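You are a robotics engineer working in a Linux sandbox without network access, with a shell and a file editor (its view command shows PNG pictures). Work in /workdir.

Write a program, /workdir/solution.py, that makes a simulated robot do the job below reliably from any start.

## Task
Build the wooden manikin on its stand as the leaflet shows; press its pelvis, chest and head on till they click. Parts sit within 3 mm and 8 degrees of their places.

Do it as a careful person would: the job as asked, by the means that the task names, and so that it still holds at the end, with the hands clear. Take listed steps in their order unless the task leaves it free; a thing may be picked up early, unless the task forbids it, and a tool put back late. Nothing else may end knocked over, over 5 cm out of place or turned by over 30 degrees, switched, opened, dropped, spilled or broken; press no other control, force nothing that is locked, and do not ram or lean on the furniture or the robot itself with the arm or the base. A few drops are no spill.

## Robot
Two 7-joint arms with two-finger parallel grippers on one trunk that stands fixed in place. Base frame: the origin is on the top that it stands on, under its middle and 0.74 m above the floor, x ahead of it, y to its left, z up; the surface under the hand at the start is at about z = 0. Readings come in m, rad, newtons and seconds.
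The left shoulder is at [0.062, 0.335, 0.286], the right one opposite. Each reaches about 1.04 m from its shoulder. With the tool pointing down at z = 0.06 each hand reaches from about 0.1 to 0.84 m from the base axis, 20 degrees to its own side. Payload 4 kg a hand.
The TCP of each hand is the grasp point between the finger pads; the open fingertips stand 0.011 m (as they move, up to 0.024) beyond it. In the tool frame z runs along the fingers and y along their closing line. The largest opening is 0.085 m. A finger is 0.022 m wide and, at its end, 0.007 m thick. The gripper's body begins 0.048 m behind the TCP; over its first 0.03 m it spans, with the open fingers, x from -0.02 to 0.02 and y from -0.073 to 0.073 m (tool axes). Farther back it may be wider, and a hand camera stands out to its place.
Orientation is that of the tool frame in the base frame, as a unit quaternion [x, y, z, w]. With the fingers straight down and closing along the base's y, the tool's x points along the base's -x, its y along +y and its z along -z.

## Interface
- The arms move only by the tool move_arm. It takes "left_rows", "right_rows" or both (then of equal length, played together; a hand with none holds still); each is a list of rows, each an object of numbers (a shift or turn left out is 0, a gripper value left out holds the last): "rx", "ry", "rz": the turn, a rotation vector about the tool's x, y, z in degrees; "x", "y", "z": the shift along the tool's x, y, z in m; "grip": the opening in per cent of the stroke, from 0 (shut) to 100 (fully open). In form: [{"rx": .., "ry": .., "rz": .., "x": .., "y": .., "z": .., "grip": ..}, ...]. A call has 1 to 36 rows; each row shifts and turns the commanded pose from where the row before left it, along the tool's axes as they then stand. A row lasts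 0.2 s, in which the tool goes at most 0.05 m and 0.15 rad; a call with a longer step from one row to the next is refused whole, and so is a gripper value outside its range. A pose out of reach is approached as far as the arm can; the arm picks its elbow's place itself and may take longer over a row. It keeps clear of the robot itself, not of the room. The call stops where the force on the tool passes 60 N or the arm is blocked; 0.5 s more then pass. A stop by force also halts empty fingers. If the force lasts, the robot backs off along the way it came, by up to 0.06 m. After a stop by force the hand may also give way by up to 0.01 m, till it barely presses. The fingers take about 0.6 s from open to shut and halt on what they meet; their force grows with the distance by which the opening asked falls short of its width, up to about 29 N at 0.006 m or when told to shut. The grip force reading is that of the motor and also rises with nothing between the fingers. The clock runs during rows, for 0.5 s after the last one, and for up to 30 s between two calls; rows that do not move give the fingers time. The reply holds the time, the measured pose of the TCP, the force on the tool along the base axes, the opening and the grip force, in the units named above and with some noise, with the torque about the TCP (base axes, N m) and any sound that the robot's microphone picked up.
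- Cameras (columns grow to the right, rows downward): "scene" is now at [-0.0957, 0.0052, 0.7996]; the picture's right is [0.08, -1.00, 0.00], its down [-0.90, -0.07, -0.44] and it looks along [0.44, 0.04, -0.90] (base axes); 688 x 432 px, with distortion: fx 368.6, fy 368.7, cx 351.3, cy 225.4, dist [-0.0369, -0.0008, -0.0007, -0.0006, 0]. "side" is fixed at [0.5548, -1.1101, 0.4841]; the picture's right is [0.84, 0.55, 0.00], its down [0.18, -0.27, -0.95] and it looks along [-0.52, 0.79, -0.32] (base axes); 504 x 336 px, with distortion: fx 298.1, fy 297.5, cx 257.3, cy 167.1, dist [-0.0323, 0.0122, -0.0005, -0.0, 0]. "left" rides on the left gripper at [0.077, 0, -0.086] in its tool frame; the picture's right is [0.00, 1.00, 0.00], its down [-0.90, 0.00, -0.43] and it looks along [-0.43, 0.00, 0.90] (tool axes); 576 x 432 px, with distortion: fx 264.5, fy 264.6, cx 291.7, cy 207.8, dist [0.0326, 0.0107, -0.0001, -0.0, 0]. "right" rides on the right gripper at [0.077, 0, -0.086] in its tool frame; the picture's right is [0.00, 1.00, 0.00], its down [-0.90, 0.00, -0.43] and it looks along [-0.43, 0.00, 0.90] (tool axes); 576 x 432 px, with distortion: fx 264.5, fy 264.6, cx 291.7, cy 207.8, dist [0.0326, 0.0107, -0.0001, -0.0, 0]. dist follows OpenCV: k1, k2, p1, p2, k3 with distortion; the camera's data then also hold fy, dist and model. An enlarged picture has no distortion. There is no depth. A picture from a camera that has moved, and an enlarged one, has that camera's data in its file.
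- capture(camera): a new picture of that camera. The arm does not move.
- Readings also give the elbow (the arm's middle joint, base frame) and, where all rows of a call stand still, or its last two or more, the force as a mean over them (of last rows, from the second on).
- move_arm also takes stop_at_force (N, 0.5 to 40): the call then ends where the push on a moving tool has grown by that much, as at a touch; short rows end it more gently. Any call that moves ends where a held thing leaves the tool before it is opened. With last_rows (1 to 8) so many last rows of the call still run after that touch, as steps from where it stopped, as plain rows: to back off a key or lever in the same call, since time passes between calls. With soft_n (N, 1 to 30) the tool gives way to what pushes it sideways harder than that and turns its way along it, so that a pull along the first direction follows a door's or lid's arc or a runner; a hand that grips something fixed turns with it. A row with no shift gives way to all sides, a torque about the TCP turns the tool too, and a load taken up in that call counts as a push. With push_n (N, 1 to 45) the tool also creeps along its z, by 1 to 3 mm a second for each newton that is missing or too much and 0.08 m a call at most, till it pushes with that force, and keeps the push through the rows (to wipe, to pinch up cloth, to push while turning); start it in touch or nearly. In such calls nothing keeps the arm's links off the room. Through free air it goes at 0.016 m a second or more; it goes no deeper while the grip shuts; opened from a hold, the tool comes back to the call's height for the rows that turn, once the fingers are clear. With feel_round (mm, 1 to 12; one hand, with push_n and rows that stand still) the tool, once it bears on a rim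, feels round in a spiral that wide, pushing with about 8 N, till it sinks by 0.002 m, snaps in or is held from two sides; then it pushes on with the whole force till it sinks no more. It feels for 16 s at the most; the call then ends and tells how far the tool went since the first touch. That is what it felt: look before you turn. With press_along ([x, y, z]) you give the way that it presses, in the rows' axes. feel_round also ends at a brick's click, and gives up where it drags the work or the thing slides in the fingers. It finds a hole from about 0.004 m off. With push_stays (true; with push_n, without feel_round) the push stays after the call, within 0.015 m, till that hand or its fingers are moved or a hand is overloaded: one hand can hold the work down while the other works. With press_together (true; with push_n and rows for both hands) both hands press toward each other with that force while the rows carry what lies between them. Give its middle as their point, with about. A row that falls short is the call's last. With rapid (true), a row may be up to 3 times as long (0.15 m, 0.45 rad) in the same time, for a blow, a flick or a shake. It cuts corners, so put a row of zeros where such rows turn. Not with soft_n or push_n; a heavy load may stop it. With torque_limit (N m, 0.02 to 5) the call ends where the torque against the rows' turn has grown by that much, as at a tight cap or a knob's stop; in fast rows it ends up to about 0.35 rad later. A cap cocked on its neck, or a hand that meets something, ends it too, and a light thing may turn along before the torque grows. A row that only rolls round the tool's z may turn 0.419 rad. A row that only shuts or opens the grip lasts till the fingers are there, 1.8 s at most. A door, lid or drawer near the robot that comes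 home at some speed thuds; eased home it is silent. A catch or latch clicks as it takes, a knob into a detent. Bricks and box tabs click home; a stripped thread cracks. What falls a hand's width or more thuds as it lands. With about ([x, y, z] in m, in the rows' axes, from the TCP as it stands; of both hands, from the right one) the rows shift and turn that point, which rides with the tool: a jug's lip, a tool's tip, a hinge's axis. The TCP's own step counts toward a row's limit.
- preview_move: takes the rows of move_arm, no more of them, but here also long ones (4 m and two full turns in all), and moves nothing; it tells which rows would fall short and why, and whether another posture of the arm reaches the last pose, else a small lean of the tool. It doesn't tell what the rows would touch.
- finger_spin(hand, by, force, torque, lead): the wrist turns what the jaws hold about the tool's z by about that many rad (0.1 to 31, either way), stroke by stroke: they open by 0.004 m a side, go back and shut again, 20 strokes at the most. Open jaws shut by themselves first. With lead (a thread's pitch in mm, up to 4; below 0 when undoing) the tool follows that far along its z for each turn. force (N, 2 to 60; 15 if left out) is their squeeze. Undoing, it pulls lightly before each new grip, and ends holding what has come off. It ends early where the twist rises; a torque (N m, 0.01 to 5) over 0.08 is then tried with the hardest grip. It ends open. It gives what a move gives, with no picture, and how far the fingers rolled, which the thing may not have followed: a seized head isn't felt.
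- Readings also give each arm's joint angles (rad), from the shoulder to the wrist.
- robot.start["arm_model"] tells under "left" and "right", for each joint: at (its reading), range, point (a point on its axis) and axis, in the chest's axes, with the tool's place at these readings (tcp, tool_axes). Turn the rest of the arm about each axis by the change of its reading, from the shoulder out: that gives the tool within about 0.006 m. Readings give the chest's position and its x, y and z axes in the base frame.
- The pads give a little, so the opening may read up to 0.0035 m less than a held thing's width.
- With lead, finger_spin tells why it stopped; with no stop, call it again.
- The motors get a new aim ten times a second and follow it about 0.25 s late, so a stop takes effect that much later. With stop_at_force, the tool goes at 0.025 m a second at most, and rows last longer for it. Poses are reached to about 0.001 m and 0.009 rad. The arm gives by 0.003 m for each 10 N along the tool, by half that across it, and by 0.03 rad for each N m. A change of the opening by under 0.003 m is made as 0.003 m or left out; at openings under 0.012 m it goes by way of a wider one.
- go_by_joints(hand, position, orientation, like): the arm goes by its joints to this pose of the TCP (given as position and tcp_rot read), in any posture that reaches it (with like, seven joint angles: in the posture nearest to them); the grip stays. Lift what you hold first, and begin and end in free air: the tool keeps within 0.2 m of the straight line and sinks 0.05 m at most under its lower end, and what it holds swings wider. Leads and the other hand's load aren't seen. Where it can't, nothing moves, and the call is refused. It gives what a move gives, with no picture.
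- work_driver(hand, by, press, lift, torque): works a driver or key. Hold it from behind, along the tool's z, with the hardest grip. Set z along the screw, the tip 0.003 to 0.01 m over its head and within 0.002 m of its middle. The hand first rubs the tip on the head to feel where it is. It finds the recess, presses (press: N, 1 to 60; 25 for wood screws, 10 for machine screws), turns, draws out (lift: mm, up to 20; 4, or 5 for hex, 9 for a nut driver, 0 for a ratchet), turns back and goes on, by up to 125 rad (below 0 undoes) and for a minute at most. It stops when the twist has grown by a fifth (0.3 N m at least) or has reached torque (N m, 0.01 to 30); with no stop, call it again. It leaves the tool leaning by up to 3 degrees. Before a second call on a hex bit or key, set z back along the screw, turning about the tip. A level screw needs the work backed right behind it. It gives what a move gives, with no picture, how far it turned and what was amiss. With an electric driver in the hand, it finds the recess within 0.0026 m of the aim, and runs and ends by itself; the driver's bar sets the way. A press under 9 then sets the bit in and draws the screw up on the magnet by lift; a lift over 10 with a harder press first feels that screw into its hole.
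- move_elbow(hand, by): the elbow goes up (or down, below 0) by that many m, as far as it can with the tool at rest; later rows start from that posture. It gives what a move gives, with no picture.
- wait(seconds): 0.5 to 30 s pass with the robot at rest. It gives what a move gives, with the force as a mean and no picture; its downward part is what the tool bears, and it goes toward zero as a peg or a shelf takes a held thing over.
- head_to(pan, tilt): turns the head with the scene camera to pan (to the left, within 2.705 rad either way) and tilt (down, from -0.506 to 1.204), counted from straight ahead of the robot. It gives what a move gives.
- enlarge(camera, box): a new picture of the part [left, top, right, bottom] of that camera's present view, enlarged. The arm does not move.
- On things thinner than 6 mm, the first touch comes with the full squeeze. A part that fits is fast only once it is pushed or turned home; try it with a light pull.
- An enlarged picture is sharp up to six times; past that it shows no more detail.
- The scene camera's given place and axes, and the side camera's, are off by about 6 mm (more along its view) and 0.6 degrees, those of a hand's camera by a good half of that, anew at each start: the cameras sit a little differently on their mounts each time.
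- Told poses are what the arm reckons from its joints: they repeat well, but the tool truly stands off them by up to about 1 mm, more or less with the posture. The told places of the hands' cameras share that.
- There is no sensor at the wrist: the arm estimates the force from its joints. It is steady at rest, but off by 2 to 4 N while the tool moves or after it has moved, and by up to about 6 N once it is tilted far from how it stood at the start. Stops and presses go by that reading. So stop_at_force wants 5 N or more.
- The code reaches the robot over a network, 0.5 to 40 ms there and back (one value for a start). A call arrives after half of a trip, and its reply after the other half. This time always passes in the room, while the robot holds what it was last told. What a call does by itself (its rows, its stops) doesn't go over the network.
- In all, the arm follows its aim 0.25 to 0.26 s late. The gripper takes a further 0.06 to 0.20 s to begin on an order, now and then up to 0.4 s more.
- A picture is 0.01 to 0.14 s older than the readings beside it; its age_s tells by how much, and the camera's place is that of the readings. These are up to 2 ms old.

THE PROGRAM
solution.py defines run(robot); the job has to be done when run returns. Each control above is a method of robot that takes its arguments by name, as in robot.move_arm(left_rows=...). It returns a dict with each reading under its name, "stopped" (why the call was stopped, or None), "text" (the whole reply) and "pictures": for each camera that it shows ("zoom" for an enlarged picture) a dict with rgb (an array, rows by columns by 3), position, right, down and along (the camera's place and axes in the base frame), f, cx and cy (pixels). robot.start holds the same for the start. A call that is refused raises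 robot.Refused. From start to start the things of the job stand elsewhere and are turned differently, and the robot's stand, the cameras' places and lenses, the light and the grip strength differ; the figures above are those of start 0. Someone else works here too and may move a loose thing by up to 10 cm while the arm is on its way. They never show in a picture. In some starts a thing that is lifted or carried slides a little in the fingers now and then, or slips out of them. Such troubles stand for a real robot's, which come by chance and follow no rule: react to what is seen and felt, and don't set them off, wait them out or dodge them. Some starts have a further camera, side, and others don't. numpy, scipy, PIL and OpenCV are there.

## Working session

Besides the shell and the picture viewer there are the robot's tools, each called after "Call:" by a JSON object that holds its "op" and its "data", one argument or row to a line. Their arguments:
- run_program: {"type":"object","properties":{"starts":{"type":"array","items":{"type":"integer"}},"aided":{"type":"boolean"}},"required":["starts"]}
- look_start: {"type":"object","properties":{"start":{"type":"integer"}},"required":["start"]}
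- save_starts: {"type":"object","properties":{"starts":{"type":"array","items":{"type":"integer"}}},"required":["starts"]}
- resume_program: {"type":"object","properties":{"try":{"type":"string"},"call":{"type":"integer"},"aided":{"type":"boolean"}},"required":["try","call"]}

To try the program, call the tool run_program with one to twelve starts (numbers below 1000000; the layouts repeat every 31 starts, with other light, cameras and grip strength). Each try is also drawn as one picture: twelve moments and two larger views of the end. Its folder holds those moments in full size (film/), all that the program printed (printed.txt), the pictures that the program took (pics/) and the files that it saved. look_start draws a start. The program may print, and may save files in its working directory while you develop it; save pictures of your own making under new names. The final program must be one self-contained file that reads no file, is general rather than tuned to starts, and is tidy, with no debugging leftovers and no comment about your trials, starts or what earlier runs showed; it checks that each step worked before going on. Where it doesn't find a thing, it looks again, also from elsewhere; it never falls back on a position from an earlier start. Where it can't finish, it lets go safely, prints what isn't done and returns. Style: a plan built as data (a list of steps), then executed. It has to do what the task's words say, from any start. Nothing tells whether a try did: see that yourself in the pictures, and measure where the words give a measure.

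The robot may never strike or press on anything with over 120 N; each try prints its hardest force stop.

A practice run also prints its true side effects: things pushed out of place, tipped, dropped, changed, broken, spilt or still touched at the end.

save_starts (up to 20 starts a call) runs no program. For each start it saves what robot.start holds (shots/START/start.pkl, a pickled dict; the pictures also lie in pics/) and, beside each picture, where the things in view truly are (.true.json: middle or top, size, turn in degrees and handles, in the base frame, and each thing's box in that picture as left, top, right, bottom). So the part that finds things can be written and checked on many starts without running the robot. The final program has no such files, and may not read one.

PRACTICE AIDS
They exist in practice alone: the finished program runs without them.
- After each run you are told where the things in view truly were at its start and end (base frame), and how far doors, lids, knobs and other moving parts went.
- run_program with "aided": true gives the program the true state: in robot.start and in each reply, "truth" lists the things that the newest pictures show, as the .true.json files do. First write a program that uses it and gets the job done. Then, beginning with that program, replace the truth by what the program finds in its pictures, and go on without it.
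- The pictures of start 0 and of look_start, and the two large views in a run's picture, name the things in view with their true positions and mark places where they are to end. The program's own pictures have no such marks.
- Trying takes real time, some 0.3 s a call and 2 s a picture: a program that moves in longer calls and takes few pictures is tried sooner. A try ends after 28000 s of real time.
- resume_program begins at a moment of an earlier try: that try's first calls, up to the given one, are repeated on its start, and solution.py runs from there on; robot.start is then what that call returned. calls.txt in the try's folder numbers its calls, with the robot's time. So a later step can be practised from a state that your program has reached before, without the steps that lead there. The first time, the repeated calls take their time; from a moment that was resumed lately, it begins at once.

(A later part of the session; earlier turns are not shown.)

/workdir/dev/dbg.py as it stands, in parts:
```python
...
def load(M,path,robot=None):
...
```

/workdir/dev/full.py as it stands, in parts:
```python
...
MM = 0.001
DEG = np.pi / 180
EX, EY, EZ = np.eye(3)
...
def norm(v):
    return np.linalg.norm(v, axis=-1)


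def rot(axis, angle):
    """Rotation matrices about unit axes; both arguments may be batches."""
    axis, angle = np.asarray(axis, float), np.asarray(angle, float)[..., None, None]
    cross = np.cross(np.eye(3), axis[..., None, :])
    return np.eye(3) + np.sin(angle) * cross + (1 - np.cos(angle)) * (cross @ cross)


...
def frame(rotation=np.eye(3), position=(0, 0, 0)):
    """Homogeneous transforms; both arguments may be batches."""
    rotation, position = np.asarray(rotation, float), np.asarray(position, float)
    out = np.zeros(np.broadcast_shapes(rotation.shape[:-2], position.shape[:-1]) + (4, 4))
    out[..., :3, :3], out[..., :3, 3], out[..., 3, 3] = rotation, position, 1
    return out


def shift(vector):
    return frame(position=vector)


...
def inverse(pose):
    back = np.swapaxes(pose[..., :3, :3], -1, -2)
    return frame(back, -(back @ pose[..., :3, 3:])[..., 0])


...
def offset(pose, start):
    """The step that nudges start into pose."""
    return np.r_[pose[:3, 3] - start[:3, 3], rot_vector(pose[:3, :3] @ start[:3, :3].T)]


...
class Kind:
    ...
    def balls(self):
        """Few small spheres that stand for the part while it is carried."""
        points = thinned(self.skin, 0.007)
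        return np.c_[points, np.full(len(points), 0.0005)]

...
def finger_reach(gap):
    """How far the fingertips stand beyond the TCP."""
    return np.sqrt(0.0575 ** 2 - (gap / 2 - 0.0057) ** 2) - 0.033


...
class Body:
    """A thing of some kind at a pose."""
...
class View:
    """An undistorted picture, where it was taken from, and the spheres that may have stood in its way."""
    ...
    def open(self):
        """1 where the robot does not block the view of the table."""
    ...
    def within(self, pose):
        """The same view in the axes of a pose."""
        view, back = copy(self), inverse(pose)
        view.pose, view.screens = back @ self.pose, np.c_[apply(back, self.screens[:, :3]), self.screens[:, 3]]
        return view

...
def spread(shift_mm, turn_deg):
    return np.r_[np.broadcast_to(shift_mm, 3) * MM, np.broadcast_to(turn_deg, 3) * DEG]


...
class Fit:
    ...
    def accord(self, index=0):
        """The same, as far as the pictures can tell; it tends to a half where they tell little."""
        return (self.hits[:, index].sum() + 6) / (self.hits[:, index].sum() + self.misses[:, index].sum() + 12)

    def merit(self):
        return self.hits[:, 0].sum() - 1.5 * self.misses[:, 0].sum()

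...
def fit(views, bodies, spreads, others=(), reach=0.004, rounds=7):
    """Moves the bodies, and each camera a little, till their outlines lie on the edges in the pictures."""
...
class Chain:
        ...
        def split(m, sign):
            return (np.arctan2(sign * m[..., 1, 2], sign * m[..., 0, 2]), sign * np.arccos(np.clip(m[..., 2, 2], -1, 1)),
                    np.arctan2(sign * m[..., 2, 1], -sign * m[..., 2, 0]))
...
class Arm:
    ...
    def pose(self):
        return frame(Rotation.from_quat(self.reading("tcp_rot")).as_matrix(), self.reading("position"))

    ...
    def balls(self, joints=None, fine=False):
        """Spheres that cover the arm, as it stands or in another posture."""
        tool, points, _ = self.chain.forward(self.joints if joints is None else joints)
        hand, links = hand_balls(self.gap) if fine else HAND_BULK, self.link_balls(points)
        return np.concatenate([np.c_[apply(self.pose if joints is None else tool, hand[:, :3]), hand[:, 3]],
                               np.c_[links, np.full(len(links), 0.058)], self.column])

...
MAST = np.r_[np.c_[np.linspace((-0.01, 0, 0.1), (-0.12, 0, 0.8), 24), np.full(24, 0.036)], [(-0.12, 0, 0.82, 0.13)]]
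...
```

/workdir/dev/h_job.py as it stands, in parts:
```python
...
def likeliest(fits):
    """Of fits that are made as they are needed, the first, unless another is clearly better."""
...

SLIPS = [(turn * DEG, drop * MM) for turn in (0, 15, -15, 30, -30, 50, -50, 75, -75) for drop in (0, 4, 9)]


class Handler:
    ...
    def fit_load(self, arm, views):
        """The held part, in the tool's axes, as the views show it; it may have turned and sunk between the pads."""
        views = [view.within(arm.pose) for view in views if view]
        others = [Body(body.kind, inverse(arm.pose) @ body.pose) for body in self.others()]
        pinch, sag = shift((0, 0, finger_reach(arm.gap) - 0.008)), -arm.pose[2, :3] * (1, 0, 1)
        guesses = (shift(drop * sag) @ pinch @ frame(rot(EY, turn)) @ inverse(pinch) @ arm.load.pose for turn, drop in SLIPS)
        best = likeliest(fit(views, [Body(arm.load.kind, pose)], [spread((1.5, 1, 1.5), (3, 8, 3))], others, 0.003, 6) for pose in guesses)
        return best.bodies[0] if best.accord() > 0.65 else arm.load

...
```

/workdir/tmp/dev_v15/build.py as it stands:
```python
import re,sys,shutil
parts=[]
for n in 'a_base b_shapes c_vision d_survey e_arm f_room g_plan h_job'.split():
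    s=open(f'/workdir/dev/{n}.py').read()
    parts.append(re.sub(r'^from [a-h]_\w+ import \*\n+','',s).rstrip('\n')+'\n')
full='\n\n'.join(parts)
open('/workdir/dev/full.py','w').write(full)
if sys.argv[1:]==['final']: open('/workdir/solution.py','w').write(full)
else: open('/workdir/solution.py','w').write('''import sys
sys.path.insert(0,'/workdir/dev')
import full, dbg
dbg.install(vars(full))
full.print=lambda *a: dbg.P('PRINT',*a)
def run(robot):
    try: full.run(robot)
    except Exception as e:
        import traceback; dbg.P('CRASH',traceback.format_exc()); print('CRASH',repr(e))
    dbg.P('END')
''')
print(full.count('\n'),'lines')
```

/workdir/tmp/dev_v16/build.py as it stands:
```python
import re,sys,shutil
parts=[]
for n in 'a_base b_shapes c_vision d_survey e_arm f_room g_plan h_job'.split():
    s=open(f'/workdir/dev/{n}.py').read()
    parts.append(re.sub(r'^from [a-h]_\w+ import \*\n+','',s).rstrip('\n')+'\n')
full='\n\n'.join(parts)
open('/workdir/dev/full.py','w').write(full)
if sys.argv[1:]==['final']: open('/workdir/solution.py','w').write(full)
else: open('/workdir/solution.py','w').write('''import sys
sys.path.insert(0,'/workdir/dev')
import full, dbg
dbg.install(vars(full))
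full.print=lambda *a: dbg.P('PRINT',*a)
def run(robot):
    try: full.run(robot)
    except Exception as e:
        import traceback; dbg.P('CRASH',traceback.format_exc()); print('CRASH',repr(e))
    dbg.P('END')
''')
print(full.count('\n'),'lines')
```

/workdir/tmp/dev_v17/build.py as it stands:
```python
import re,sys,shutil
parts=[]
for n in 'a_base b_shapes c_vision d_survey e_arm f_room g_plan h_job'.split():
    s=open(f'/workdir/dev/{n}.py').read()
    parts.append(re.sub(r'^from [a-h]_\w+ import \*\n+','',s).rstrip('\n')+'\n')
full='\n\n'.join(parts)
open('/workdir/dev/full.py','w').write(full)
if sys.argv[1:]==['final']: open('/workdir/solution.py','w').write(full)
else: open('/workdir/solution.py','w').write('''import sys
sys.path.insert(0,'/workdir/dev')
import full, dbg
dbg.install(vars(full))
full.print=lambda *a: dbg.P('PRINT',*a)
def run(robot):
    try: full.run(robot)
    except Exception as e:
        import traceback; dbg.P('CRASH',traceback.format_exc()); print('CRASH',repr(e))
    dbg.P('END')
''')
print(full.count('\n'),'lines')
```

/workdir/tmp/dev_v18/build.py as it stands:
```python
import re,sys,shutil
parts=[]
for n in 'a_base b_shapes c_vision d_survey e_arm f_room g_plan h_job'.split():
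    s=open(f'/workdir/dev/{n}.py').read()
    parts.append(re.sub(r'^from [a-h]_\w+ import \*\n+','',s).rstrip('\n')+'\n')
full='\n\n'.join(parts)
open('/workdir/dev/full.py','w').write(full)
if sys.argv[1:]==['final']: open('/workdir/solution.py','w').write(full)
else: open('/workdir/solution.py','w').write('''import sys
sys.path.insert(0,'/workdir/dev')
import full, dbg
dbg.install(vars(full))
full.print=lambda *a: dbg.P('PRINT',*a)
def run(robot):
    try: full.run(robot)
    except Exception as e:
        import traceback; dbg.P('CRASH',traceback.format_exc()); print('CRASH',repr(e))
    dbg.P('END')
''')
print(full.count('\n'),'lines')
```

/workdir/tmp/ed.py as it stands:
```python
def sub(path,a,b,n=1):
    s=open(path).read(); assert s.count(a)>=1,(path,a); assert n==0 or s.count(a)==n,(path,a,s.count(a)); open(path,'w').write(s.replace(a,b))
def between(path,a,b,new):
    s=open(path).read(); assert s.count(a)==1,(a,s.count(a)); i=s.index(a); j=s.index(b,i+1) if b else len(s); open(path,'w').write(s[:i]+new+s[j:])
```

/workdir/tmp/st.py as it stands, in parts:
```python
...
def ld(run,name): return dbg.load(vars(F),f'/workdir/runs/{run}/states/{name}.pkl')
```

View /tmp/m.jpg

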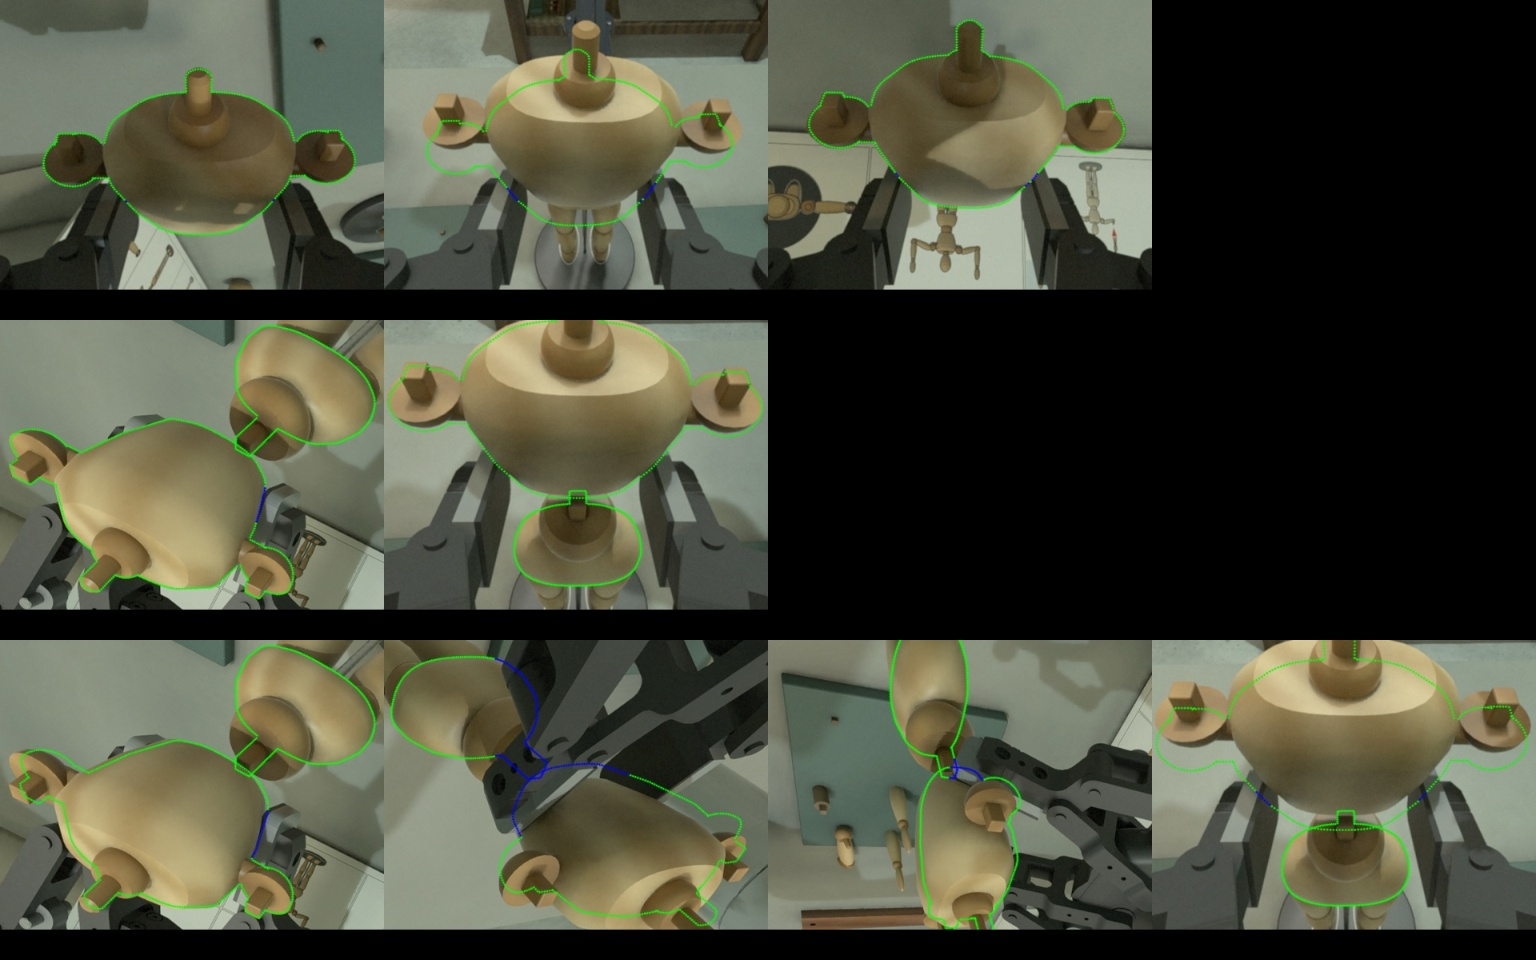

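```bash
cd /workdir && grep -h "fit_load" runs/02[5-9]*/log.txt | awk '{a=substr($NF,2)+0; if (a<0.7) print}' | wc -l; grep "fit_load ALT" runs/02[5-9]*/log.txt | cut -c6-170 | head -70; cat tmp/st.py; sed -n 1,149p dev/dbg.py
```

```text
49
026_start16/log.txt:  364 c505     fit59 fit_load ALT3/4 waist d[ 0.4 -0.2  0.6] r[-1.4 27.   1.5] 65-0/71 a0.92 
026_start16/log.txt:  380 c512     fit61 fit_load ALT3/4 waist d[-0.4 -0.   0.7] r[-1.1 26.6  1.8] 65-0/72,57-0/57 a0.96 
026_start17/log.txt:  217 c240     fit21 fit_load ALT1/2 shin d[-1.  -0.1  2.7] r[ 0.1  2.4 -0.1] 63-1/84 a0.91 
026_start17/log.txt:  345 c449     fit57 fit_load ALT1/2 pelvis d[-6.  -2.3  8.4] r[-4.5  0.9  4.2] 222-24/251 a0.88 
026_start17/log.txt:  360 c458     fit59 fit_load ALT2/3 pelvis d[-6.3 -2.5  9.2] r[-5.2 -0.7  3.8] 219-28/253,35-6/128 a0.87 
026_start20/log.txt:  371 c498      fit67 fit_load ALT3/4 waist d[-1.2 -0.2  0.9] r[ 0.7 22.1  1.2] 48-13/62,24-0/38,59-1/60,41-0/43 a0.90 
027_start19/log.txt:  276 c183      fit14 fit_load ALT1/2 foot d[ 1.7 -0.1  4.1] r[-0.7 -1.3 -0.4] 107-3/110 a0.93 
027_start19/log.txt:  287 c191      fit16 fit_load ALT1/2 foot d[1.3 0.2 4.2] r[-0.8 -1.5 -0.7] 108-3/111,119-5/126 a0.94 
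027_start19/log.txt:  747 c650      fit87 fit_load ALT1/2 pelvis d[-0.2  0.   2. ] r[1.2 2.2 0.1] 94-8/254 a0.88 
027_start22/log.txt:  803 c710      fit91 fit_load ALT7/27 chest d[0.6 0.1 0.5] r[-2.5 -3.3 -1.4] 92-34/179 a0.71 
027_start23/log.txt:  863 c993      fit121 fit_load ALT1/2 forearm d[1.2 0.1 2.7] r[0.5 0.7 0.4] 67-2/113 a0.90 
027_start26/log.txt: 1281 c1257    fit192 fit_load ALT1/27 forearm d[-1.2  0.6  1.6] r[1.1 1.2 0.7] 78-16/129 a0.79 
027_start29/log.txt:  681 c740      fit96 fit_load ALT7/8 upper arm d[ 0.1  0.1 -2.5] r[ 0.9 -4.5 -0.7] 46-1/47 a0.88 
027_start29/log.txt:  690 c740      fit98 fit_load ALT7/8 upper arm d[ 0.1  0.1 -2.5] r[ 0.9 -4.5 -0.7] 46-1/47 a0.88 
029_start33/log.txt:  740 c553      fit67 fit_load ALT4/27 pelvis d[-1.6  0.   0.4] r[ 1.2  4.9 -0.6] 44-21/127 a0.65 
029_start33/log.txt:  862 c671      fit85 fit_load ALT17/27 chest d[-23.3   0.  -10. ] r[ 0. 50. -0.] 0-0/19 a0.50 
029_start33/log.txt:  870 c676      fit88 fit_load ALT21/27 chest d[-24.5  -2.3 -14. ] r[-2.3 73.6 -0. ] 50-32/142,0-0/52 a0.60 
029_start33/log.txt:  880 c679      fit92 fit_load ALT21/27 chest d[-24.4  -2.1 -13.8] r[-1.8 73.7 -0.3] 48-33/142,0-6/90,0-0/52 a0.55 
029_start33/log.txt:  891 c682      fit96 fit_load ALT21/27 chest d[-24.4  -2.1 -13.8] r[-1.8 73.8 -0.2] 48-33/143,0-6/90,0-24/108,0-0/52 a0.44 
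029_start33/log.txt:  905 c688      fit99 fit_load ALT17/27 chest d[-23.3   0.  -10.1] r[ 0. 50. -0.] 0-0/30 a0.50 
029_start33/log.txt:  912 c692        fit101 fit_load ALT8/27 chest d[7.6 0.6 3.3] r[-0.6 -1.6  1.7] 160-109/325 a0.59 
029_start34/log.txt:  385 c279     fit27 fit_load ALT3/27 shin d[2.7 0.1 1.4] r[-1.2  8.5 -1. ] 53-5/83 a0.84 
029_start35/log.txt:  792 c654      fit79 fit_load ALT6/27 head d[-1.  -0.4  0.4] r[ -0.7 -13.1  -0.8] 37-12/52 a0.70 
029_start35/log.txt: 1045 c893      fit113 fit_load ALT1/27 forearm d[-0.2  0.5  3. ] r[ 0.6 -1.5 -1.6] 28-4/115 a0.77 
029_start36/log.txt:  514 c454      fit55 fit_load ALT9/10 pelvis d[ 9.1 -0.8  6. ] r[ 2.3 27.9  1.5] 136-10/155 a0.90 
029_start37/log.txt: 1027 c855      fit112 fit_load ALT1/27 forearm d[-1.9 -0.3  3.2] r[-0.3  1.3 -0.1] 14-0/78 a0.77 
029_start42/log.txt:  780 c700     fit87 fit_load ALT1/27 head d[-0.4 -0.1  0.7] r[-0.   7.5 -0.4] 38-22/83 a0.61 
import sys,time; sys.path.insert(0,'/workdir/dev')
import numpy as np, full as F, dbg
from full import *
def ld(run,name): return dbg.load(vars(F),f'/workdir/runs/{run}/states/{name}.pkl')
"""Development wrapper: logs calls and fits."""
import sys,time,pickle,traceback,functools,os
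sys.path.insert(0,'/workdir/tmp')
import numpy as np, cv2
cv2.setNumThreads(1)
from mont import mont
np.set_printoptions(precision=2,suppress=True,linewidth=200)
T0=time.time(); F=None; DEPTH=[0]; N=[0]; NF=[0]; STATE={}
def P(*a):
    global F
    if F is None: F=open('log.txt','w')
    print(f'{time.time()-T0:5.0f} c{N[0]:<4d}'+' '*DEPTH[0],*a,file=F,flush=True)
def short(x):
    if hasattr(x,'hand') and hasattr(x,'chain'): return x.hand
    if hasattr(x,'kind') and hasattr(x,'middle'): return f'{x.kind.name}@{x.middle*1e3}'
    if type(x).__name__ in('Put','Press'): return str(x)
    if type(x).__name__=='Grasp':
        t=x.part.pose@np.linalg.inv(x.grip)
        return f'G({x.arm.hand} {short(x.part)} w{x.width*1e3:.1f} gap{x.gap*1e3:.1f} cost{x.cost:.1f} z{t[:3,2]} rise{x.target.rise*1e3:.0f})'
    if isinstance(x,float): return '%.4f'%x
    return ''
def dump(name):
    M=STATE['M']; b=STATE.get('builder')
    if b is None: return
    class Pk(pickle.Pickler):
        def persistent_id(s,o):
            if isinstance(o,M['Kind']): return o.name
            if o is b.room.link.robot: return 'robot'
            if isinstance(o,np.ndarray) and o.ndim==3 and o.dtype==np.uint8: return 'img'
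            if isinstance(o,M['Chore']): return 'chore'+o.words
    os.makedirs('states',exist_ok=True); Pk(open(f'states/{name}.pkl','wb')).dump(b)
def load(M,path,robot=None):
    kinds={k.name:k for k in M['KINDS']+(M['STAND'],)}; kinds.update({'chore'+s.words:s for s in M['make_plan']() if isinstance(s,M['Chore'])})
    class Up(pickle.Unpickler):
        def persistent_load(s,p): return robot if p=='robot' else np.zeros((1,1,3),np.uint8) if p=='img' else kinds[p]
        def find_class(s,mod,name):
            if mod=='full':
                o=M[name.split('.')[0]]
                for n in name.split('.')[1:]: o=getattr(o,n)
                return o
            return super().find_class(mod,name)
    b=Up(open(path,'rb')).load()
    if not hasattr(b.room,'missed'): b.room.missed=[]
    for a in b.room.arms: a.width=getattr(a,'width',0.005)
    for a in b.room.arms: a.column[:,3]=np.where(a.column[:,2]<0.2,0.059,0.064)
    if robot is not None: b.room.link.state.update(robot.start)
    return b
def trace(cls,name):
    f=getattr(cls,name)
    @functools.wraps(f)
    def g(self,*a,**k):
        if name in('put','press','inspect','recover'): STATE['builder']=self; dump('s%d'%N[0])
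        P(name,*[short(x) for x in a]); DEPTH[0]+=1
        try: return f(self,*a,**k)
        except Exception as e:
            if not getattr(e,'told',0):
                e.told=1; P('!!',type(e).__name__,e)
                if type(e).__name__ not in('Trouble','NoWay'): P(traceback.format_exc())
                dump('t%d'%N[0])
            raise
        finally: DEPTH[0]-=1
    setattr(cls,name,g)
def install(M,pics=True):
    """M: dict of module globals that hold the names."""
    STATE['M']=M; Link=M['Link']; call=Link.call
    def call2(self,control,**k):
        N[0]+=1; STATE['link']=self
        try: r=call(self,control,**k)
        except Exception as e:
            P('  > REFUSED',control,e,{a:(np.array(b) if isinstance(b,list) and not a.endswith('rows') else '') for a,b in k.items()},k.get('hand'),np.array(self.state.get(str(k.get('hand'))+'_joint angles')),np.array(self.state.get(str(k.get('hand'))+'_position'))); raise
        odd=[l for l in r.get('text','').split('\n') if not l.startswith(('left_','right_','chest','head','t:','heard','stopped')) and 'joints allow' not in l] if control in('move_arm','go_by_joints') else []
        if odd: P('   ODD',odd)
        snd=[l for l in r.get('text','').split('\n') if 'heard' in l.lower()]
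        if 'feel_round' in k: P('   TEXT',{a:b for a,b in r.items() if not a.startswith(('left','right','chest','head','pictures','text','truth'))},[l for l in r['text'].split('\n') if not l.startswith(('left','right','chest','head'))])
        if r.get('stopped') or snd or 'stop_at_force' in k or 'push_n' in k:
            h=k.get('hand') or ('left' if 'left_rows' in k else 'right')
            P('  >',control,h,{a:b for a,b in k.items() if not a.endswith('rows') and a not in('position','orientation','like')},r.get('stopped'),snd,'pos',np.array(r[h+'_position'])*1e3,'F',np.array(r[h+'_contact_force']))
        return r
    Link.call=call2
    for c,names in (('Room','find_stand calibrate survey'),('Handler','pick check_load bring let_go set_down put_aside free_hands'),('Builder','choose sight settle thread seat put press recover inspect review check_seat reopen note')):
        for n in names.split():
            if n in vars(M[c]): trace(M[c],n)
    B=M['Builder']; hl=B.height_left
    def hl2(self,arm,step,bearers):
        r=hl(self,arm,step,bearers); P('height_left %.1f'%(r*1e3),'exact',arm.exact_pose()[:3,3]*1e3); return r
    B.height_left=hl2
    H=M['Handler']; cl=H.check_load
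    def cl2(self,arm):
        a=arm.load; cl(self,arm); b=arm.load; R=arm.pose[:3,:3]
        d=1e3*R@(b.middle-a.middle); r=np.degrees(M['offset'](b.pose,a.pose)[3:])
        if np.linalg.norm(d)>1.5 or np.linalg.norm(r)>4: P('SLID',a.kind.name,d,r)
    H.check_load=cl2
    R=M['Room']; sv=R.survey; ov=R.overview; got=[]
    def ov2(self,*a):
        v=ov(self,*a); got.extend(v); return v
    def sv2(self,wanted):
        got.clear(); sv(self,wanted); P('found',len(self.loose),'of',len(wanted),'views',len(got),[k.name for k in set(wanted) if wanted.count(k)>sum(b.kind is k for b in self.loose)])
        K=M['KINDS']; STATE['ns']=STATE.get('ns',0)+1
        pickle.dump(dict(views=[dict(rgb=v.rgb,f=v.focal,cx=v.centre[0],cy=v.centre[1],pose=v.pose,tint=v.tint,screens=v.screens) for v in got] if STATE['ns']>1 else [],stand=self.stand.pose,
          wanted=[K.index(k) for k in wanted],loose=[(K.index(b.kind),b.pose) for b in self.loose],built=[(K.index(b.kind),b.pose) for b in self.built],boards=self.boards,clutter=self.clutter,unseen=self.unseen,furniture=self.furniture),open('sv%d.pkl'%STATE['ns'],'wb'))
    wt=R.watch
    def wt2(self,arm,*a):
        v=wt(self,arm,*a)
        if v is None: P('NOVIEW',arm.hand); dump('w%d'%N[0])
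        return v
    R.watch=wt2
    R.survey=sv2; R.overview=ov2
    st=B.settle
    def st2(self,arm,goal,play):
        n=N[0]; r=st(self,arm,goal,play); P('settled in',(N[0]-n-1)//2-1,'miss',1e3*(goal[:3,3]-M['place'](r,arm.load.pose[:3,3])),'rot',np.degrees(M['offset'](goal,r@arm.load.pose)[3:]),'exact',arm.exact_pose()[:3,3]*1e3); return r
    B.settle=st2
    fit=M['fit']; offset=M['offset']
    def fit2(views,bodies,spreads,*a,**k):
        r=fit(views,bodies,spreads,*a,**k)
        r.first=list(bodies); who=sys._getframe(1).f_code.co_name
        if who in('identify','match_marks'): return r
        if not QUIET[0]: show(r,bodies,who)
        return r
    lk=M['likeliest']; QUIET=[0]
    def lk2(fits):
        got=[]
        def each():
            for f in fits: got.append(f); yield f
        QUIET[0]=1
        try: r=lk(each())
        finally: QUIET[0]=0
        who=sys._getframe(1).f_code.co_name
        show(got[0],got[0].first,who)
        if r is not got[0]: show(r,got[0].first,who+' ALT%d/%d'%([g is r for g in got].index(True),len(got)))
        return r
    M['likeliest']=lk2
    def show(r,bodies,who):
        views=r.views
        NF[0]+=1
        P(f'fit{NF[0]}',who,' | '.join(f'{b.kind.name} d{np.round(1e3*(n.middle-b.middle),1)} r{np.round(np.degrees(offset(n.pose,b.pose)[3:]),1)} '+','.join('%d-%d/%d'%(h,m,c) for h,m,c in zip(r.hits[:,i],r.misses[:,i],r.counts[:,i]))+' a%.2f'%r.accord(i) for i,(b,n) in enumerate(zip(bodies,r.bodies))),
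          'doubt %.3f'%(1e3*r.doubt(r.bodies[0].pose[:3,3])) if len(bodies)>1 else '')
        if pics and views:
            ims=[]
            for v in r.views:
                im=v.rgb[...,::-1].copy(); im=(255*(im/255.)**0.7).astype(np.uint8)
                for b in r.bodies:
                    tr=M['mark_outline'] if b.kind is M['STAND'] else M['outline']
                    p,_=tr(v,b,np.zeros(im.shape[:2],np.uint8))
                    if len(p):
                        hid=M['hidden'](v.pose[:3,3],p,v.screens)
                        for q,h in zip(v.project(p),hid): cv2.circle(im,tuple((q.clip(-1e4,1e4)*16).astype(int).tolist()),16,(255,0,0) if h else (0,255,0),-1,cv2.LINE_AA,4)
                ims.append(im)
            os.makedirs('fits',exist_ok=True); mont(ims,len(ims),f'fits/{NF[0]}.jpg',size=(480,400))
    M['fit']=fit2
```

```bash
cd /workdir && cp -r dev tmp/dev_v19 && cat tmp/ed.py tmp/res.sh; ls runs/029_start33/pics | awk -F_ '$1>=660 && $1<=690' | head -30; ls runs/029_start33/states; sed -n 660,690p runs/029_start33/calls.txt | cut -c1-150
```

```text
def sub(path,a,b,n=1):
    s=open(path).read(); assert s.count(a)>=1,(path,a); assert n==0 or s.count(a)==n,(path,a,s.count(a)); open(path,'w').write(s.replace(a,b))
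def between(path,a,b,new):
    s=open(path).read(); assert s.count(a)==1,(a,s.count(a)); i=s.index(a); j=s.index(b,i+1) if b else len(s); open(path,'w').write(s[:i]+new+s[j:])
#!/bin/bash
# res.sh run state : write a solution.py that resumes from a dumped state
python /workdir/dev/build.py
cat > /workdir/solution.py <<X
import sys
sys.path.insert(0,'/workdir/dev')
import full, dbg
dbg.install(vars(full))
full.print=lambda *a: dbg.P('PRINT',*a)
def run(robot):
    b=dbg.load(vars(full),'/workdir/runs/$1/states/$2.pkl',robot)
    for arm in b.room.arms: arm.aim=arm.pose
    b.room.rng.random(${3:-0})
    try: b.work()
    except Exception as e:
        import traceback; dbg.P('CRASH',traceback.format_exc()); print('CRASH',repr(e))
    dbg.P('END')
X
660_zoom.json
660_zoom.png
663_zoom.json
663_zoom.png
667_zoom.json
667_zoom.png
668_zoom.json
668_zoom.png
671_zoom.json
671_zoom.png
672_zoom.json
672_zoom.png
675_zoom.json
675_zoom.png
676_zoom.json
676_zoom.png
677_right.json
677_right.png
679_right.json
679_right.png
681_right.json
681_right.png
683_right.json
683_right.png
684_right.json
684_right.png
686_zoom.json
686_zoom.png
687_zoom.json
687_zoom.png
s1010.pkl
s1059.pkl
s1113.pkl
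s179.pkl
s252.pkl
s305.pkl
s383.pkl
s430.pkl
s486.pkl
s491.pkl
s530.pkl
s589.pkl
s597.pkl
s649.pkl
s682.pkl
s699.pkl
s747.pkl
s82.pkl
s820.pkl
s830.pkl
s887.pkl
s897.pkl
s958.pkl
t491.pkl
t682.pkl
t699.pkl
660 1149.2 s move_arm
661 1150.1 s move_arm
662 1151.2 s move_arm
663 1152.1 s move_arm
664 1153.2 s move_arm
665 1154.5 s move_arm
666 1154.5 s enlarge
667 1160.3 s go_by_joints
668 1165.9 s go_by_joints
669 1166.6 s move_arm
670 1166.6 s enlarge
671 1168.9 s move_arm
672 1171.4 s go_by_joints
673 1173.8 s go_by_joints
674 1173.8 s enlarge
675 1173.8 s enlarge
676 1181.7 s go_by_joints
677 1181.7 s enlarge
678 1181.8 s enlarge
679 1192.3 s go_by_joints
680 1192.3 s enlarge
681 1192.4 s enlarge
682 1202.8 s go_by_joints
683 1209.7 s go_by_joints
684 1211.2 s move_arm
685 1211.9 s move_arm
686 1213.0 s go_by_joints
687 1213.0 s enlarge
688 1216.6 s go_by_joints
689 1219.9 s go_by_joints
690 1221.0 s move_arm
```

```bash
cd /workdir/tmp && python - <<'E'
from ed import *
sub('../dev/h_job.py','''SLIPS = [(turn * DEG, drop * MM) for turn in (0, 15, -15, 30, -30, 50, -50, 75, -75) for drop in (0, 4, 9)]
''','''def slips(arm):
    """The ways in which a held part may have turned and slid between the pads, the likeliest first."""
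    pinch, sag = shift((0, 0, finger_reach(arm.gap) - 0.008)), -arm.pose[2, :3] * (1, 0, 1)
    for turns in ((0,), (15, -15, 30, -30, 50, -50, 75, -75)):
        for turn, drop in product(turns, (0, 4, 9)):
            yield shift(drop * MM * sag) @ pinch @ frame(rot(EY, turn * DEG)) @ inverse(pinch)
        for length, way in product((6, 12), range(0, 360, 45)) if len(turns) == 1 else ():
            yield shift(rot(EY, way * DEG) @ EZ * length * MM)
''')
sub('../dev/h_job.py','''        pinch, sag = shift((0, 0, finger_reach(arm.gap) - 0.008)), -arm.pose[2, :3] * (1, 0, 1)
        guesses = (shift(drop * sag) @ pinch @ frame(rot(EY, turn)) @ inverse(pinch) @ arm.load.pose for turn, drop in SLIPS)
        best = likeliest(fit(views, [Body(arm.load.kind, pose)], [spread((1.5, 1, 1.5), (3, 8, 3))], others, 0.003, 6) for pose in guesses)
''','''        guesses = (Body(arm.load.kind, slip @ arm.load.pose) for slip in slips(arm))
        best = likeliest(fit(views, [guess], [spread((1.5, 1, 1.5), (3, 8, 3))], others, 0.003, 6) for guess in guesses)
''')
E
python ../dev/build.py; cat > f1.py <<'E'
from st import *
import json
b=ld('029_start33','t682'); arm=b.room.arms[1]
def view(n):
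    d=json.load(open(f'/workdir/runs/029_start33/pics/{n}_zoom.json')); d['rgb']=cv2.imread(f'/workdir/runs/029_start33/pics/{n}_zoom.png')[...,::-1].copy()
    return d
for n in (675,676):
    d=view(n); print({k:v for k,v in d.items() if k!='rgb'})
d=view(676); d.setdefault('f',d.get('fx'))
screens=np.concatenate([MAST]+[e.balls(fine=True) for e in b.room.arms])
v=View(d,arm.pose@arm.mount,arm.camera.tint,screens)
t=time.time(); l=b.fit_load(arm,[v]); print(time.time()-t, 1e3*(l.middle-arm.load.middle), np.degrees(offset(l.pose,arm.load.pose)[3:]), 'sag',-arm.pose[2,:3])
E
python f1.py
```

```text
2350 lines
{'position': [0.1318, 0.2408, 0.3467], 'right': [0.2377, 0.8114, -0.5339], 'down': [0.7586, 0.1883, 0.6238], 'along': [0.6067, -0.5533, -0.5708], 'f': 1388.0, 'cx': 896.6, 'cy': 669.9, 'age_s': 0.031}
{'position': [0.2125, 0.0707, 0.3298], 'right': [0.9866, -0.1629, -0.0057], 'down': [-0.1362, -0.8433, 0.5199], 'along': [-0.0895, -0.5121, -0.8543], 'f': 726.6, 'cx': 291.3, 'cy': 185.6, 'age_s': 0.051}
1.1495237350463867 [0. 0. 0.] [0. 0. 0.] sag [-0.89  0.01  0.47]
```

```bash
cd /workdir/tmp && cat >> f1.py <<'E'
vs=[v.within(arm.pose)]
res=[]
for i,s in enumerate(slips(arm)):
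    r=fit(vs,[Body(arm.load.kind,s@arm.load.pose)],[spread((1.5,1,1.5),(3,8,3))],[],0.003,6)
    res.append((r.merit(),i,r))
for m,i,r in sorted(res,key=lambda x:-x[0])[:8]:
    l=r.bodies[0]; print(i,m,round(r.accord(),2),r.hits.sum(),r.misses.sum(),1e3*(l.middle-arm.load.middle), np.degrees(offset(l.pose,arm.load.pose)[3:]))
r=sorted(res,key=lambda x:-x[0])[0][2]
print(1e3*arm.load.middle, arm.load.pose)
for m,i,r in sorted(res,key=lambda x:-x[0])[:4]:
  for k in range(3):
    r=fit(vs,r.bodies,[spread((3,1,3),(3,15,3))],[],0.003,6); l=r.bodies[0]; print(i,round(r.accord(),2),r.hits.sum(),r.misses.sum(),1e3*(l.middle-arm.load.middle), np.degrees(offset(l.pose,arm.load.pose)[3:]))
E
python f1.py
```

```text
{'position': [0.1318, 0.2408, 0.3467], 'right': [0.2377, 0.8114, -0.5339], 'down': [0.7586, 0.1883, 0.6238], 'along': [0.6067, -0.5533, -0.5708], 'f': 1388.0, 'cx': 896.6, 'cy': 669.9, 'age_s': 0.031}
{'position': [0.2125, 0.0707, 0.3298], 'right': [0.9866, -0.1629, -0.0057], 'down': [-0.1362, -0.8433, 0.5199], 'along': [-0.0895, -0.5121, -0.8543], 'f': 726.6, 'cx': 291.3, 'cy': 185.6, 'age_s': 0.051}
1.156900405883789 [0. 0. 0.] [0. 0. 0.] sag [-0.89  0.01  0.47]
33 0.5 0.53 2.0 1.0 [-23.57   0.03 -10.04] [ 0.04 50.74  0.02]
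38 0.5 0.53 2.0 1.0 [-27.87   0.65 -13.35] [ 0.9  72.94 -0.08]
39 -1.0 0.5 2.0 2.0 [-32.9   -0.68 -11.09] [-0.98 73.54  0.1 ]
37 -9.0 0.39 3.0 8.0 [-26.79   0.55 -14.83] [ 0.76 76.72 -0.1 ]
32 -14.5 0.32 2.0 11.0 [-18.17   0.36 -12.01] [ 0.56 49.89 -0.06]
31 -37.5 0.21 3.0 27.0 [-15.27   0.1  -14.17] [ 0.24 49.99 -0.15]
27 -119.5 0.08 2.0 81.0 [-15.25   0.12  -5.74] [ 0.31 29.18 -0.08]
26 -120.5 0.1 4.0 83.0 [-11.8    0.23  -8.68] [ 0.69 30.74 -0.24]
[22.96  0.1   4.72] [[ 0.01  0.46  0.89 -0.01]
 [ 1.   -0.01 -0.    0.  ]
 [ 0.01  0.89 -0.46  0.02]
 [ 0.    0.    0.    1.  ]]
33 0.53 3.0 2.0 [-23.54  -0.    -9.94] [ 0.05 50.94 -0.03]
33 0.5 2.0 2.0 [-22.69  -0.18  -9.56] [-0.13 50.37 -0.07]
33 0.5 1.0 1.0 [-24.06  -0.37  -9.79] [-0.38 52.37 -0.05]
38 0.42 2.0 5.0 [-29.75   0.67 -11.86] [ 0.97 78.3  -0.13]
38 0.5 4.0 4.0 [-31.16   0.48 -10.68] [ 0.75 81.97 -0.1 ]
38 0.48 4.0 5.0 [-31.68   0.54 -10.06] [ 0.86 83.14 -0.15]
39 0.6 3.0 0.0 [-32.87  -1.25 -11.1 ] [-1.56 73.03  0.04]
39 0.53 2.0 1.0 [-31.41  -2.58 -10.97] [-3.01 70.39 -0.02]
39 0.62 4.0 0.0 [-30.92  -3.53 -10.59] [-3.95 69.61 -0.17]
37 0.37 4.0 11.0 [-23.81   0.66 -15.09] [ 0.91 71.99 -0.09]
37 0.29 4.0 18.0 [-21.36   0.61 -15.08] [ 0.87 68.37 -0.06]
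37 0.3 5.0 20.0 [-21.61   0.73 -14.74] [ 1.15 69.25 -0.17]
```

```bash
cd /workdir/tmp && cat >> f1.py <<'E'
print((arm.pose@arm.mount)[:3,3], len(res))
for m,i,r in res[:19]:
    l=r.bodies[0]; print(i,m,round(r.accord(),2),r.hits.sum(),r.misses.sum(),1e3*(l.middle-arm.load.middle), np.degrees(offset(l.pose,arm.load.pose)[3:]))
E
python f1.py | tail -21
```

```text
37 0.3 5.0 20.0 [-21.61   0.73 -14.74] [ 1.15 69.25 -0.17]
[ 0.26 -0.01  0.35] 43
0 -251.0 0.07 7.0 172.0 [2.27 0.23 3.73] [-0.36 -5.18  0.5 ]
1 -266.0 0.04 1.0 178.0 [-3.25 -0.01  2.3 ] [ 0.02 -0.61 -0.03]
2 -218.0 0.04 1.0 146.0 [-8.37  0.07  3.53] [-0.11  1.13  0.2 ]
3 -223.5 0.07 6.0 153.0 [-0.69  0.02  4.98] [0.   1.6  0.02]
4 -236.5 0.09 11.0 165.0 [ 4.91 -1.17  5.77] [ 0.7  -3.75 -2.24]
5 -231.0 0.08 9.0 160.0 [ 6.4  -1.01  0.96] [-0.57 -2.93 -1.22]
6 -217.5 0.12 15.0 155.0 [ 4.77 -0.97 -4.15] [-0.79  2.35 -1.09]
7 -193.0 0.06 2.0 130.0 [-1.03  0.32 -7.69] [-0.24  2.92  0.65]
8 -146.5 0.09 5.0 101.0 [-4.28 -1.29 -4.26] [-1.65 -0.22 -1.11]
9 -168.5 0.06 1.0 113.0 [-6.26  0.06 -0.42] [-0.07  0.73  0.13]
10 -269.5 0.04 2.0 181.0 [-3.66 -0.01  5.14] [ 0.02 -1.25 -0.03]
11 -250.0 0.07 8.0 172.0 [ 0.11 -1.12 12.79] [-1.46 -3.49 -1.3 ]
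12 -256.5 0.06 6.0 175.0 [8.41 0.11 8.36] [0.11 0.25 0.11]
13 -221.0 0.08 7.0 152.0 [10.38 -0.32 -2.06] [-1.58  1.69  0.32]
14 -223.0 0.09 11.0 156.0 [ 9.29 -0.65 -7.64] [-0.37  0.27 -0.77]
15 -176.0 0.09 7.0 122.0 [  0.46  -1.14 -11.37] [-1.29 -1.39 -1.13]
16 -136.0 0.08 2.0 92.0 [-8.47 -0.51 -8.48] [-0.34 -0.01 -0.64]
17 -147.5 0.06 1.0 99.0 [-11.7   -0.68   0.51] [-0.39 -0.91 -0.87]
18 -228.0 0.05 3.0 154.0 [-9.41  0.33  6.81] [-0.85  4.91  1.35]
```

```bash
cd /workdir/tmp && grep -l '0\.2[56][0-9]*, -0\.0[01][0-9]*, 0\.3[45]' ../runs/029_start33/pics/*zoom.json | tail; for f in ../runs/029_start33/pics/5[0-9][0-9]_zoom.json ../runs/029_start33/pics/6[0-5][0-9]_zoom.json; do python - $f <<'E'
import json,sys
d=json.load(open(sys.argv[1])); p=d['position']
if abs(p[0]-0.26)<0.012 and abs(p[1]+0.01)<0.012 and abs(p[2]-0.35)<0.012: print(sys.argv[1],p,d['f'])
E
done
```

```text
../runs/029_start33/pics/726_zoom.json
../runs/029_start33/pics/729_zoom.json
../runs/029_start33/pics/732_zoom.json
../runs/029_start33/pics/826_zoom.json
../runs/029_start33/pics/829_zoom.json
../runs/029_start33/pics/832_zoom.json
../runs/029_start33/pics/860_zoom.json
```

```bash
cd /workdir/tmp && for f in ../runs/029_start33/pics/6[3-8][0-9]_zoom.json; do echo $(basename $f) $(cat $f | tr -d ' \n' | cut -c1-60); done; python - <<'E'
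from st import *
np.set_printoptions(precision=4)
b=ld('029_start33','t682')
for arm in b.room.arms: print((arm.pose@arm.mount)[:3,3])
E
```

```text
631_zoom.json {"position":[0.1432,-0.1554,0.3159],"right":[-0.7649,-0.5218
632_zoom.json {"position":[0.2731,-0.0071,0.3162],"right":[-0.0374,0.9993,
648_zoom.json {"position":[0.2152,0.2166,0.2012],"right":[0.0256,-0.9997,0
649_zoom.json {"position":[0.2152,0.2166,0.2012],"right":[0.0257,-0.9997,0
651_zoom.json {"position":[0.2153,0.2171,0.149],"right":[0.026,-0.9997,-0.
660_zoom.json {"position":[0.2148,0.2167,0.206],"right":[0.0171,-0.9999,0.
663_zoom.json {"position":[0.2139,0.0768,0.3891],"right":[0.9867,-0.1627,-
667_zoom.json {"position":[0.2802,0.14,0.286],"right":[-0.7206,0.613,-0.32
668_zoom.json {"position":[0.2125,0.0707,0.3299],"right":[0.9866,-0.1629,-
671_zoom.json {"position":[0.3661,0.0006,0.3058],"right":[-0.671,0.3873,0.
672_zoom.json {"position":[0.2125,0.0707,0.3298],"right":[0.9866,-0.1629,-
675_zoom.json {"position":[0.1318,0.2408,0.3467],"right":[0.2377,0.8114,-0
676_zoom.json {"position":[0.2125,0.0707,0.3298],"right":[0.9866,-0.1629,-
686_zoom.json {"position":[0.1318,0.2408,0.3467],"right":[0.2379,0.8113,-0
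687_zoom.json {"position":[0.2127,0.0709,0.3198],"right":[0.9866,-0.1626,0
[0.1346 0.1476 0.3792]
[ 0.2557 -0.0102  0.3478]
```

```bash
cd /workdir/tmp && python - <<'E'
import json,glob,numpy as np
for f in sorted(glob.glob('../runs/029_start33/pics/*zoom.json'),key=lambda f:int(f.split('/')[-1].split('_')[0])):
    d=json.load(open(f)); p=np.array(d['position'])
    if np.linalg.norm(p-(0.2557,-0.0102,0.3478))<0.015: print(f,p,d['f'])
E
```

```text
../runs/029_start33/pics/726_zoom.json [ 0.2555 -0.0111  0.3512] 580.4
../runs/029_start33/pics/729_zoom.json [ 0.2555 -0.0111  0.3512] 580.4
../runs/029_start33/pics/732_zoom.json [ 0.2555 -0.0111  0.3511] 580.4
../runs/029_start33/pics/826_zoom.json [ 0.2573 -0.0069  0.3514] 578.2
../runs/029_start33/pics/829_zoom.json [ 0.2573 -0.0069  0.3513] 578.2
../runs/029_start33/pics/832_zoom.json [ 0.2573 -0.0069  0.3513] 578.2
../runs/029_start33/pics/860_zoom.json [ 0.2551 -0.0059  0.3408] 576.1
../runs/029_start33/pics/864_zoom.json [ 0.255  -0.0064  0.3344] 576.1
```

```bash
cd /workdir/tmp && sed -i 's/view(676)/view(732)/' f1.py && python f1.py | sed -n '3,11p;30,60p'
```

```text
0.16491413116455078 [8.35 0.61 1.89] [-0.39  0.1   1.62] sag [-0.89  0.01  0.47]
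4 176.5 0.87 220.0 29.0 [8.35 0.61 1.88] [-0.39  0.2   1.62]
13 176.5 0.87 220.0 29.0 [9.77 0.62 1.11] [-0.37  0.24  1.63]
12 175.5 0.87 219.0 29.0 [9.14 0.61 2.65] [-0.38  0.29  1.62]
5 174.0 0.86 219.0 30.0 [8.67 0.62 1.11] [-0.37  0.16  1.63]
6 64.0 0.7 172.0 72.0 [8.33 0.57 0.48] [-0.44 -1.34  1.55]
37 0.0 0.5 0.0 0.0 [-26.05   0.   -15.25] [ 0. 75. -0.]
38 0.0 0.5 0.0 0.0 [-29.59   0.   -13.39] [ 0. 75. -0.]
39 -1.5 0.46 0.0 1.0 [-34.01   0.   -11.06] [ 0. 75. -0.]
1 -155.0 0.06 1.0 104.0 [-3.54  0.07  1.89] [ 0.04 -0.03  0.08]
2 -162.5 0.06 1.0 109.0 [-7.78 -0.13  3.91] [-0.    0.26 -0.17]
3 -116.5 0.21 20.0 91.0 [1.28 0.77 8.37] [ 1.56 -3.11  0.45]
4 176.5 0.87 220.0 29.0 [8.35 0.61 1.88] [-0.39  0.2   1.62]
5 174.0 0.86 219.0 30.0 [8.67 0.62 1.11] [-0.37  0.16  1.63]
6 64.0 0.7 172.0 72.0 [8.33 0.57 0.48] [-0.44 -1.34  1.55]
7 -135.0 0.06 0.0 90.0 [ 0.29  0.27 -6.22] [0.17 0.09 0.26]
8 -163.5 0.07 3.0 111.0 [-5.3   0.06 -5.67] [-0.01  2.64  0.08]
9 -157.0 0.07 2.0 106.0 [-5.42  0.46  0.16] [ 0.26 -0.57  0.54]
10 -156.5 0.06 1.0 105.0 [-4.14 -0.38  4.3 ] [-0.24 -0.15 -0.42]
11 -70.5 0.37 42.0 75.0 [0.38 0.65 9.36] [ 1.72  3.91 -1.34]
12 175.5 0.87 219.0 29.0 [9.14 0.61 2.65] [-0.38  0.29  1.62]
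13 176.5 0.87 220.0 29.0 [9.77 0.62 1.11] [-0.37  0.24  1.63]
14 -171.5 0.23 37.0 139.0 [ 9.6  -0.23 -5.25] [ 1.79 -3.2  -1.03]
15 -112.0 0.09 2.0 76.0 [ -2.22   0.21 -15.41] [-0.23  4.98  0.42]
16 -154.5 0.05 0.0 103.0 [-9.27 -0.31 -9.82] [ 0.16  2.19 -0.5 ]
17 -136.0 0.08 2.0 92.0 [-14.88   0.07  -4.47] [-0.18  7.49  0.21]
18 -147.5 0.06 1.0 99.0 [-8.25 -1.32  8.47] [-0.69 -0.13 -1.5 ]
```

```bash
cd /workdir/tmp && python - <<'E'
from ed import *
between('../dev/h_job.py','def slips(arm):','class Handler:','''def slips(arm):
    """The ways in which a held part may have slid and turned between the pads, the likeliest first."""
    pinch, sag = shift((0, 0, finger_reach(arm.gap) - 0.008)), -arm.pose[2, :3] * (1, 0, 1)
    drops = shift(np.outer((0, 4, 9), sag) * MM)
    yield from drops
    for length, way in product((6, 12), range(0, 360, 45)):
        yield shift(rot(EY, way * DEG) @ EZ * length * MM)
    for turn in (15, -15, 30, -30, 50, -50, 75, -75):
        yield from drops @ pinch @ frame(rot(EY, turn * DEG)) @ inverse(pinch)


''')
E
python ../dev/build.py && python f1.py | sed -n '3,4p'
```

```text
2351 lines
0.13257813453674316 [8.35 0.61 1.89] [-0.39  0.1   1.62] sag [-0.89  0.01  0.47]
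4 176.5 0.87 220.0 29.0 [8.35 0.61 1.88] [-0.39  0.2   1.62]
```

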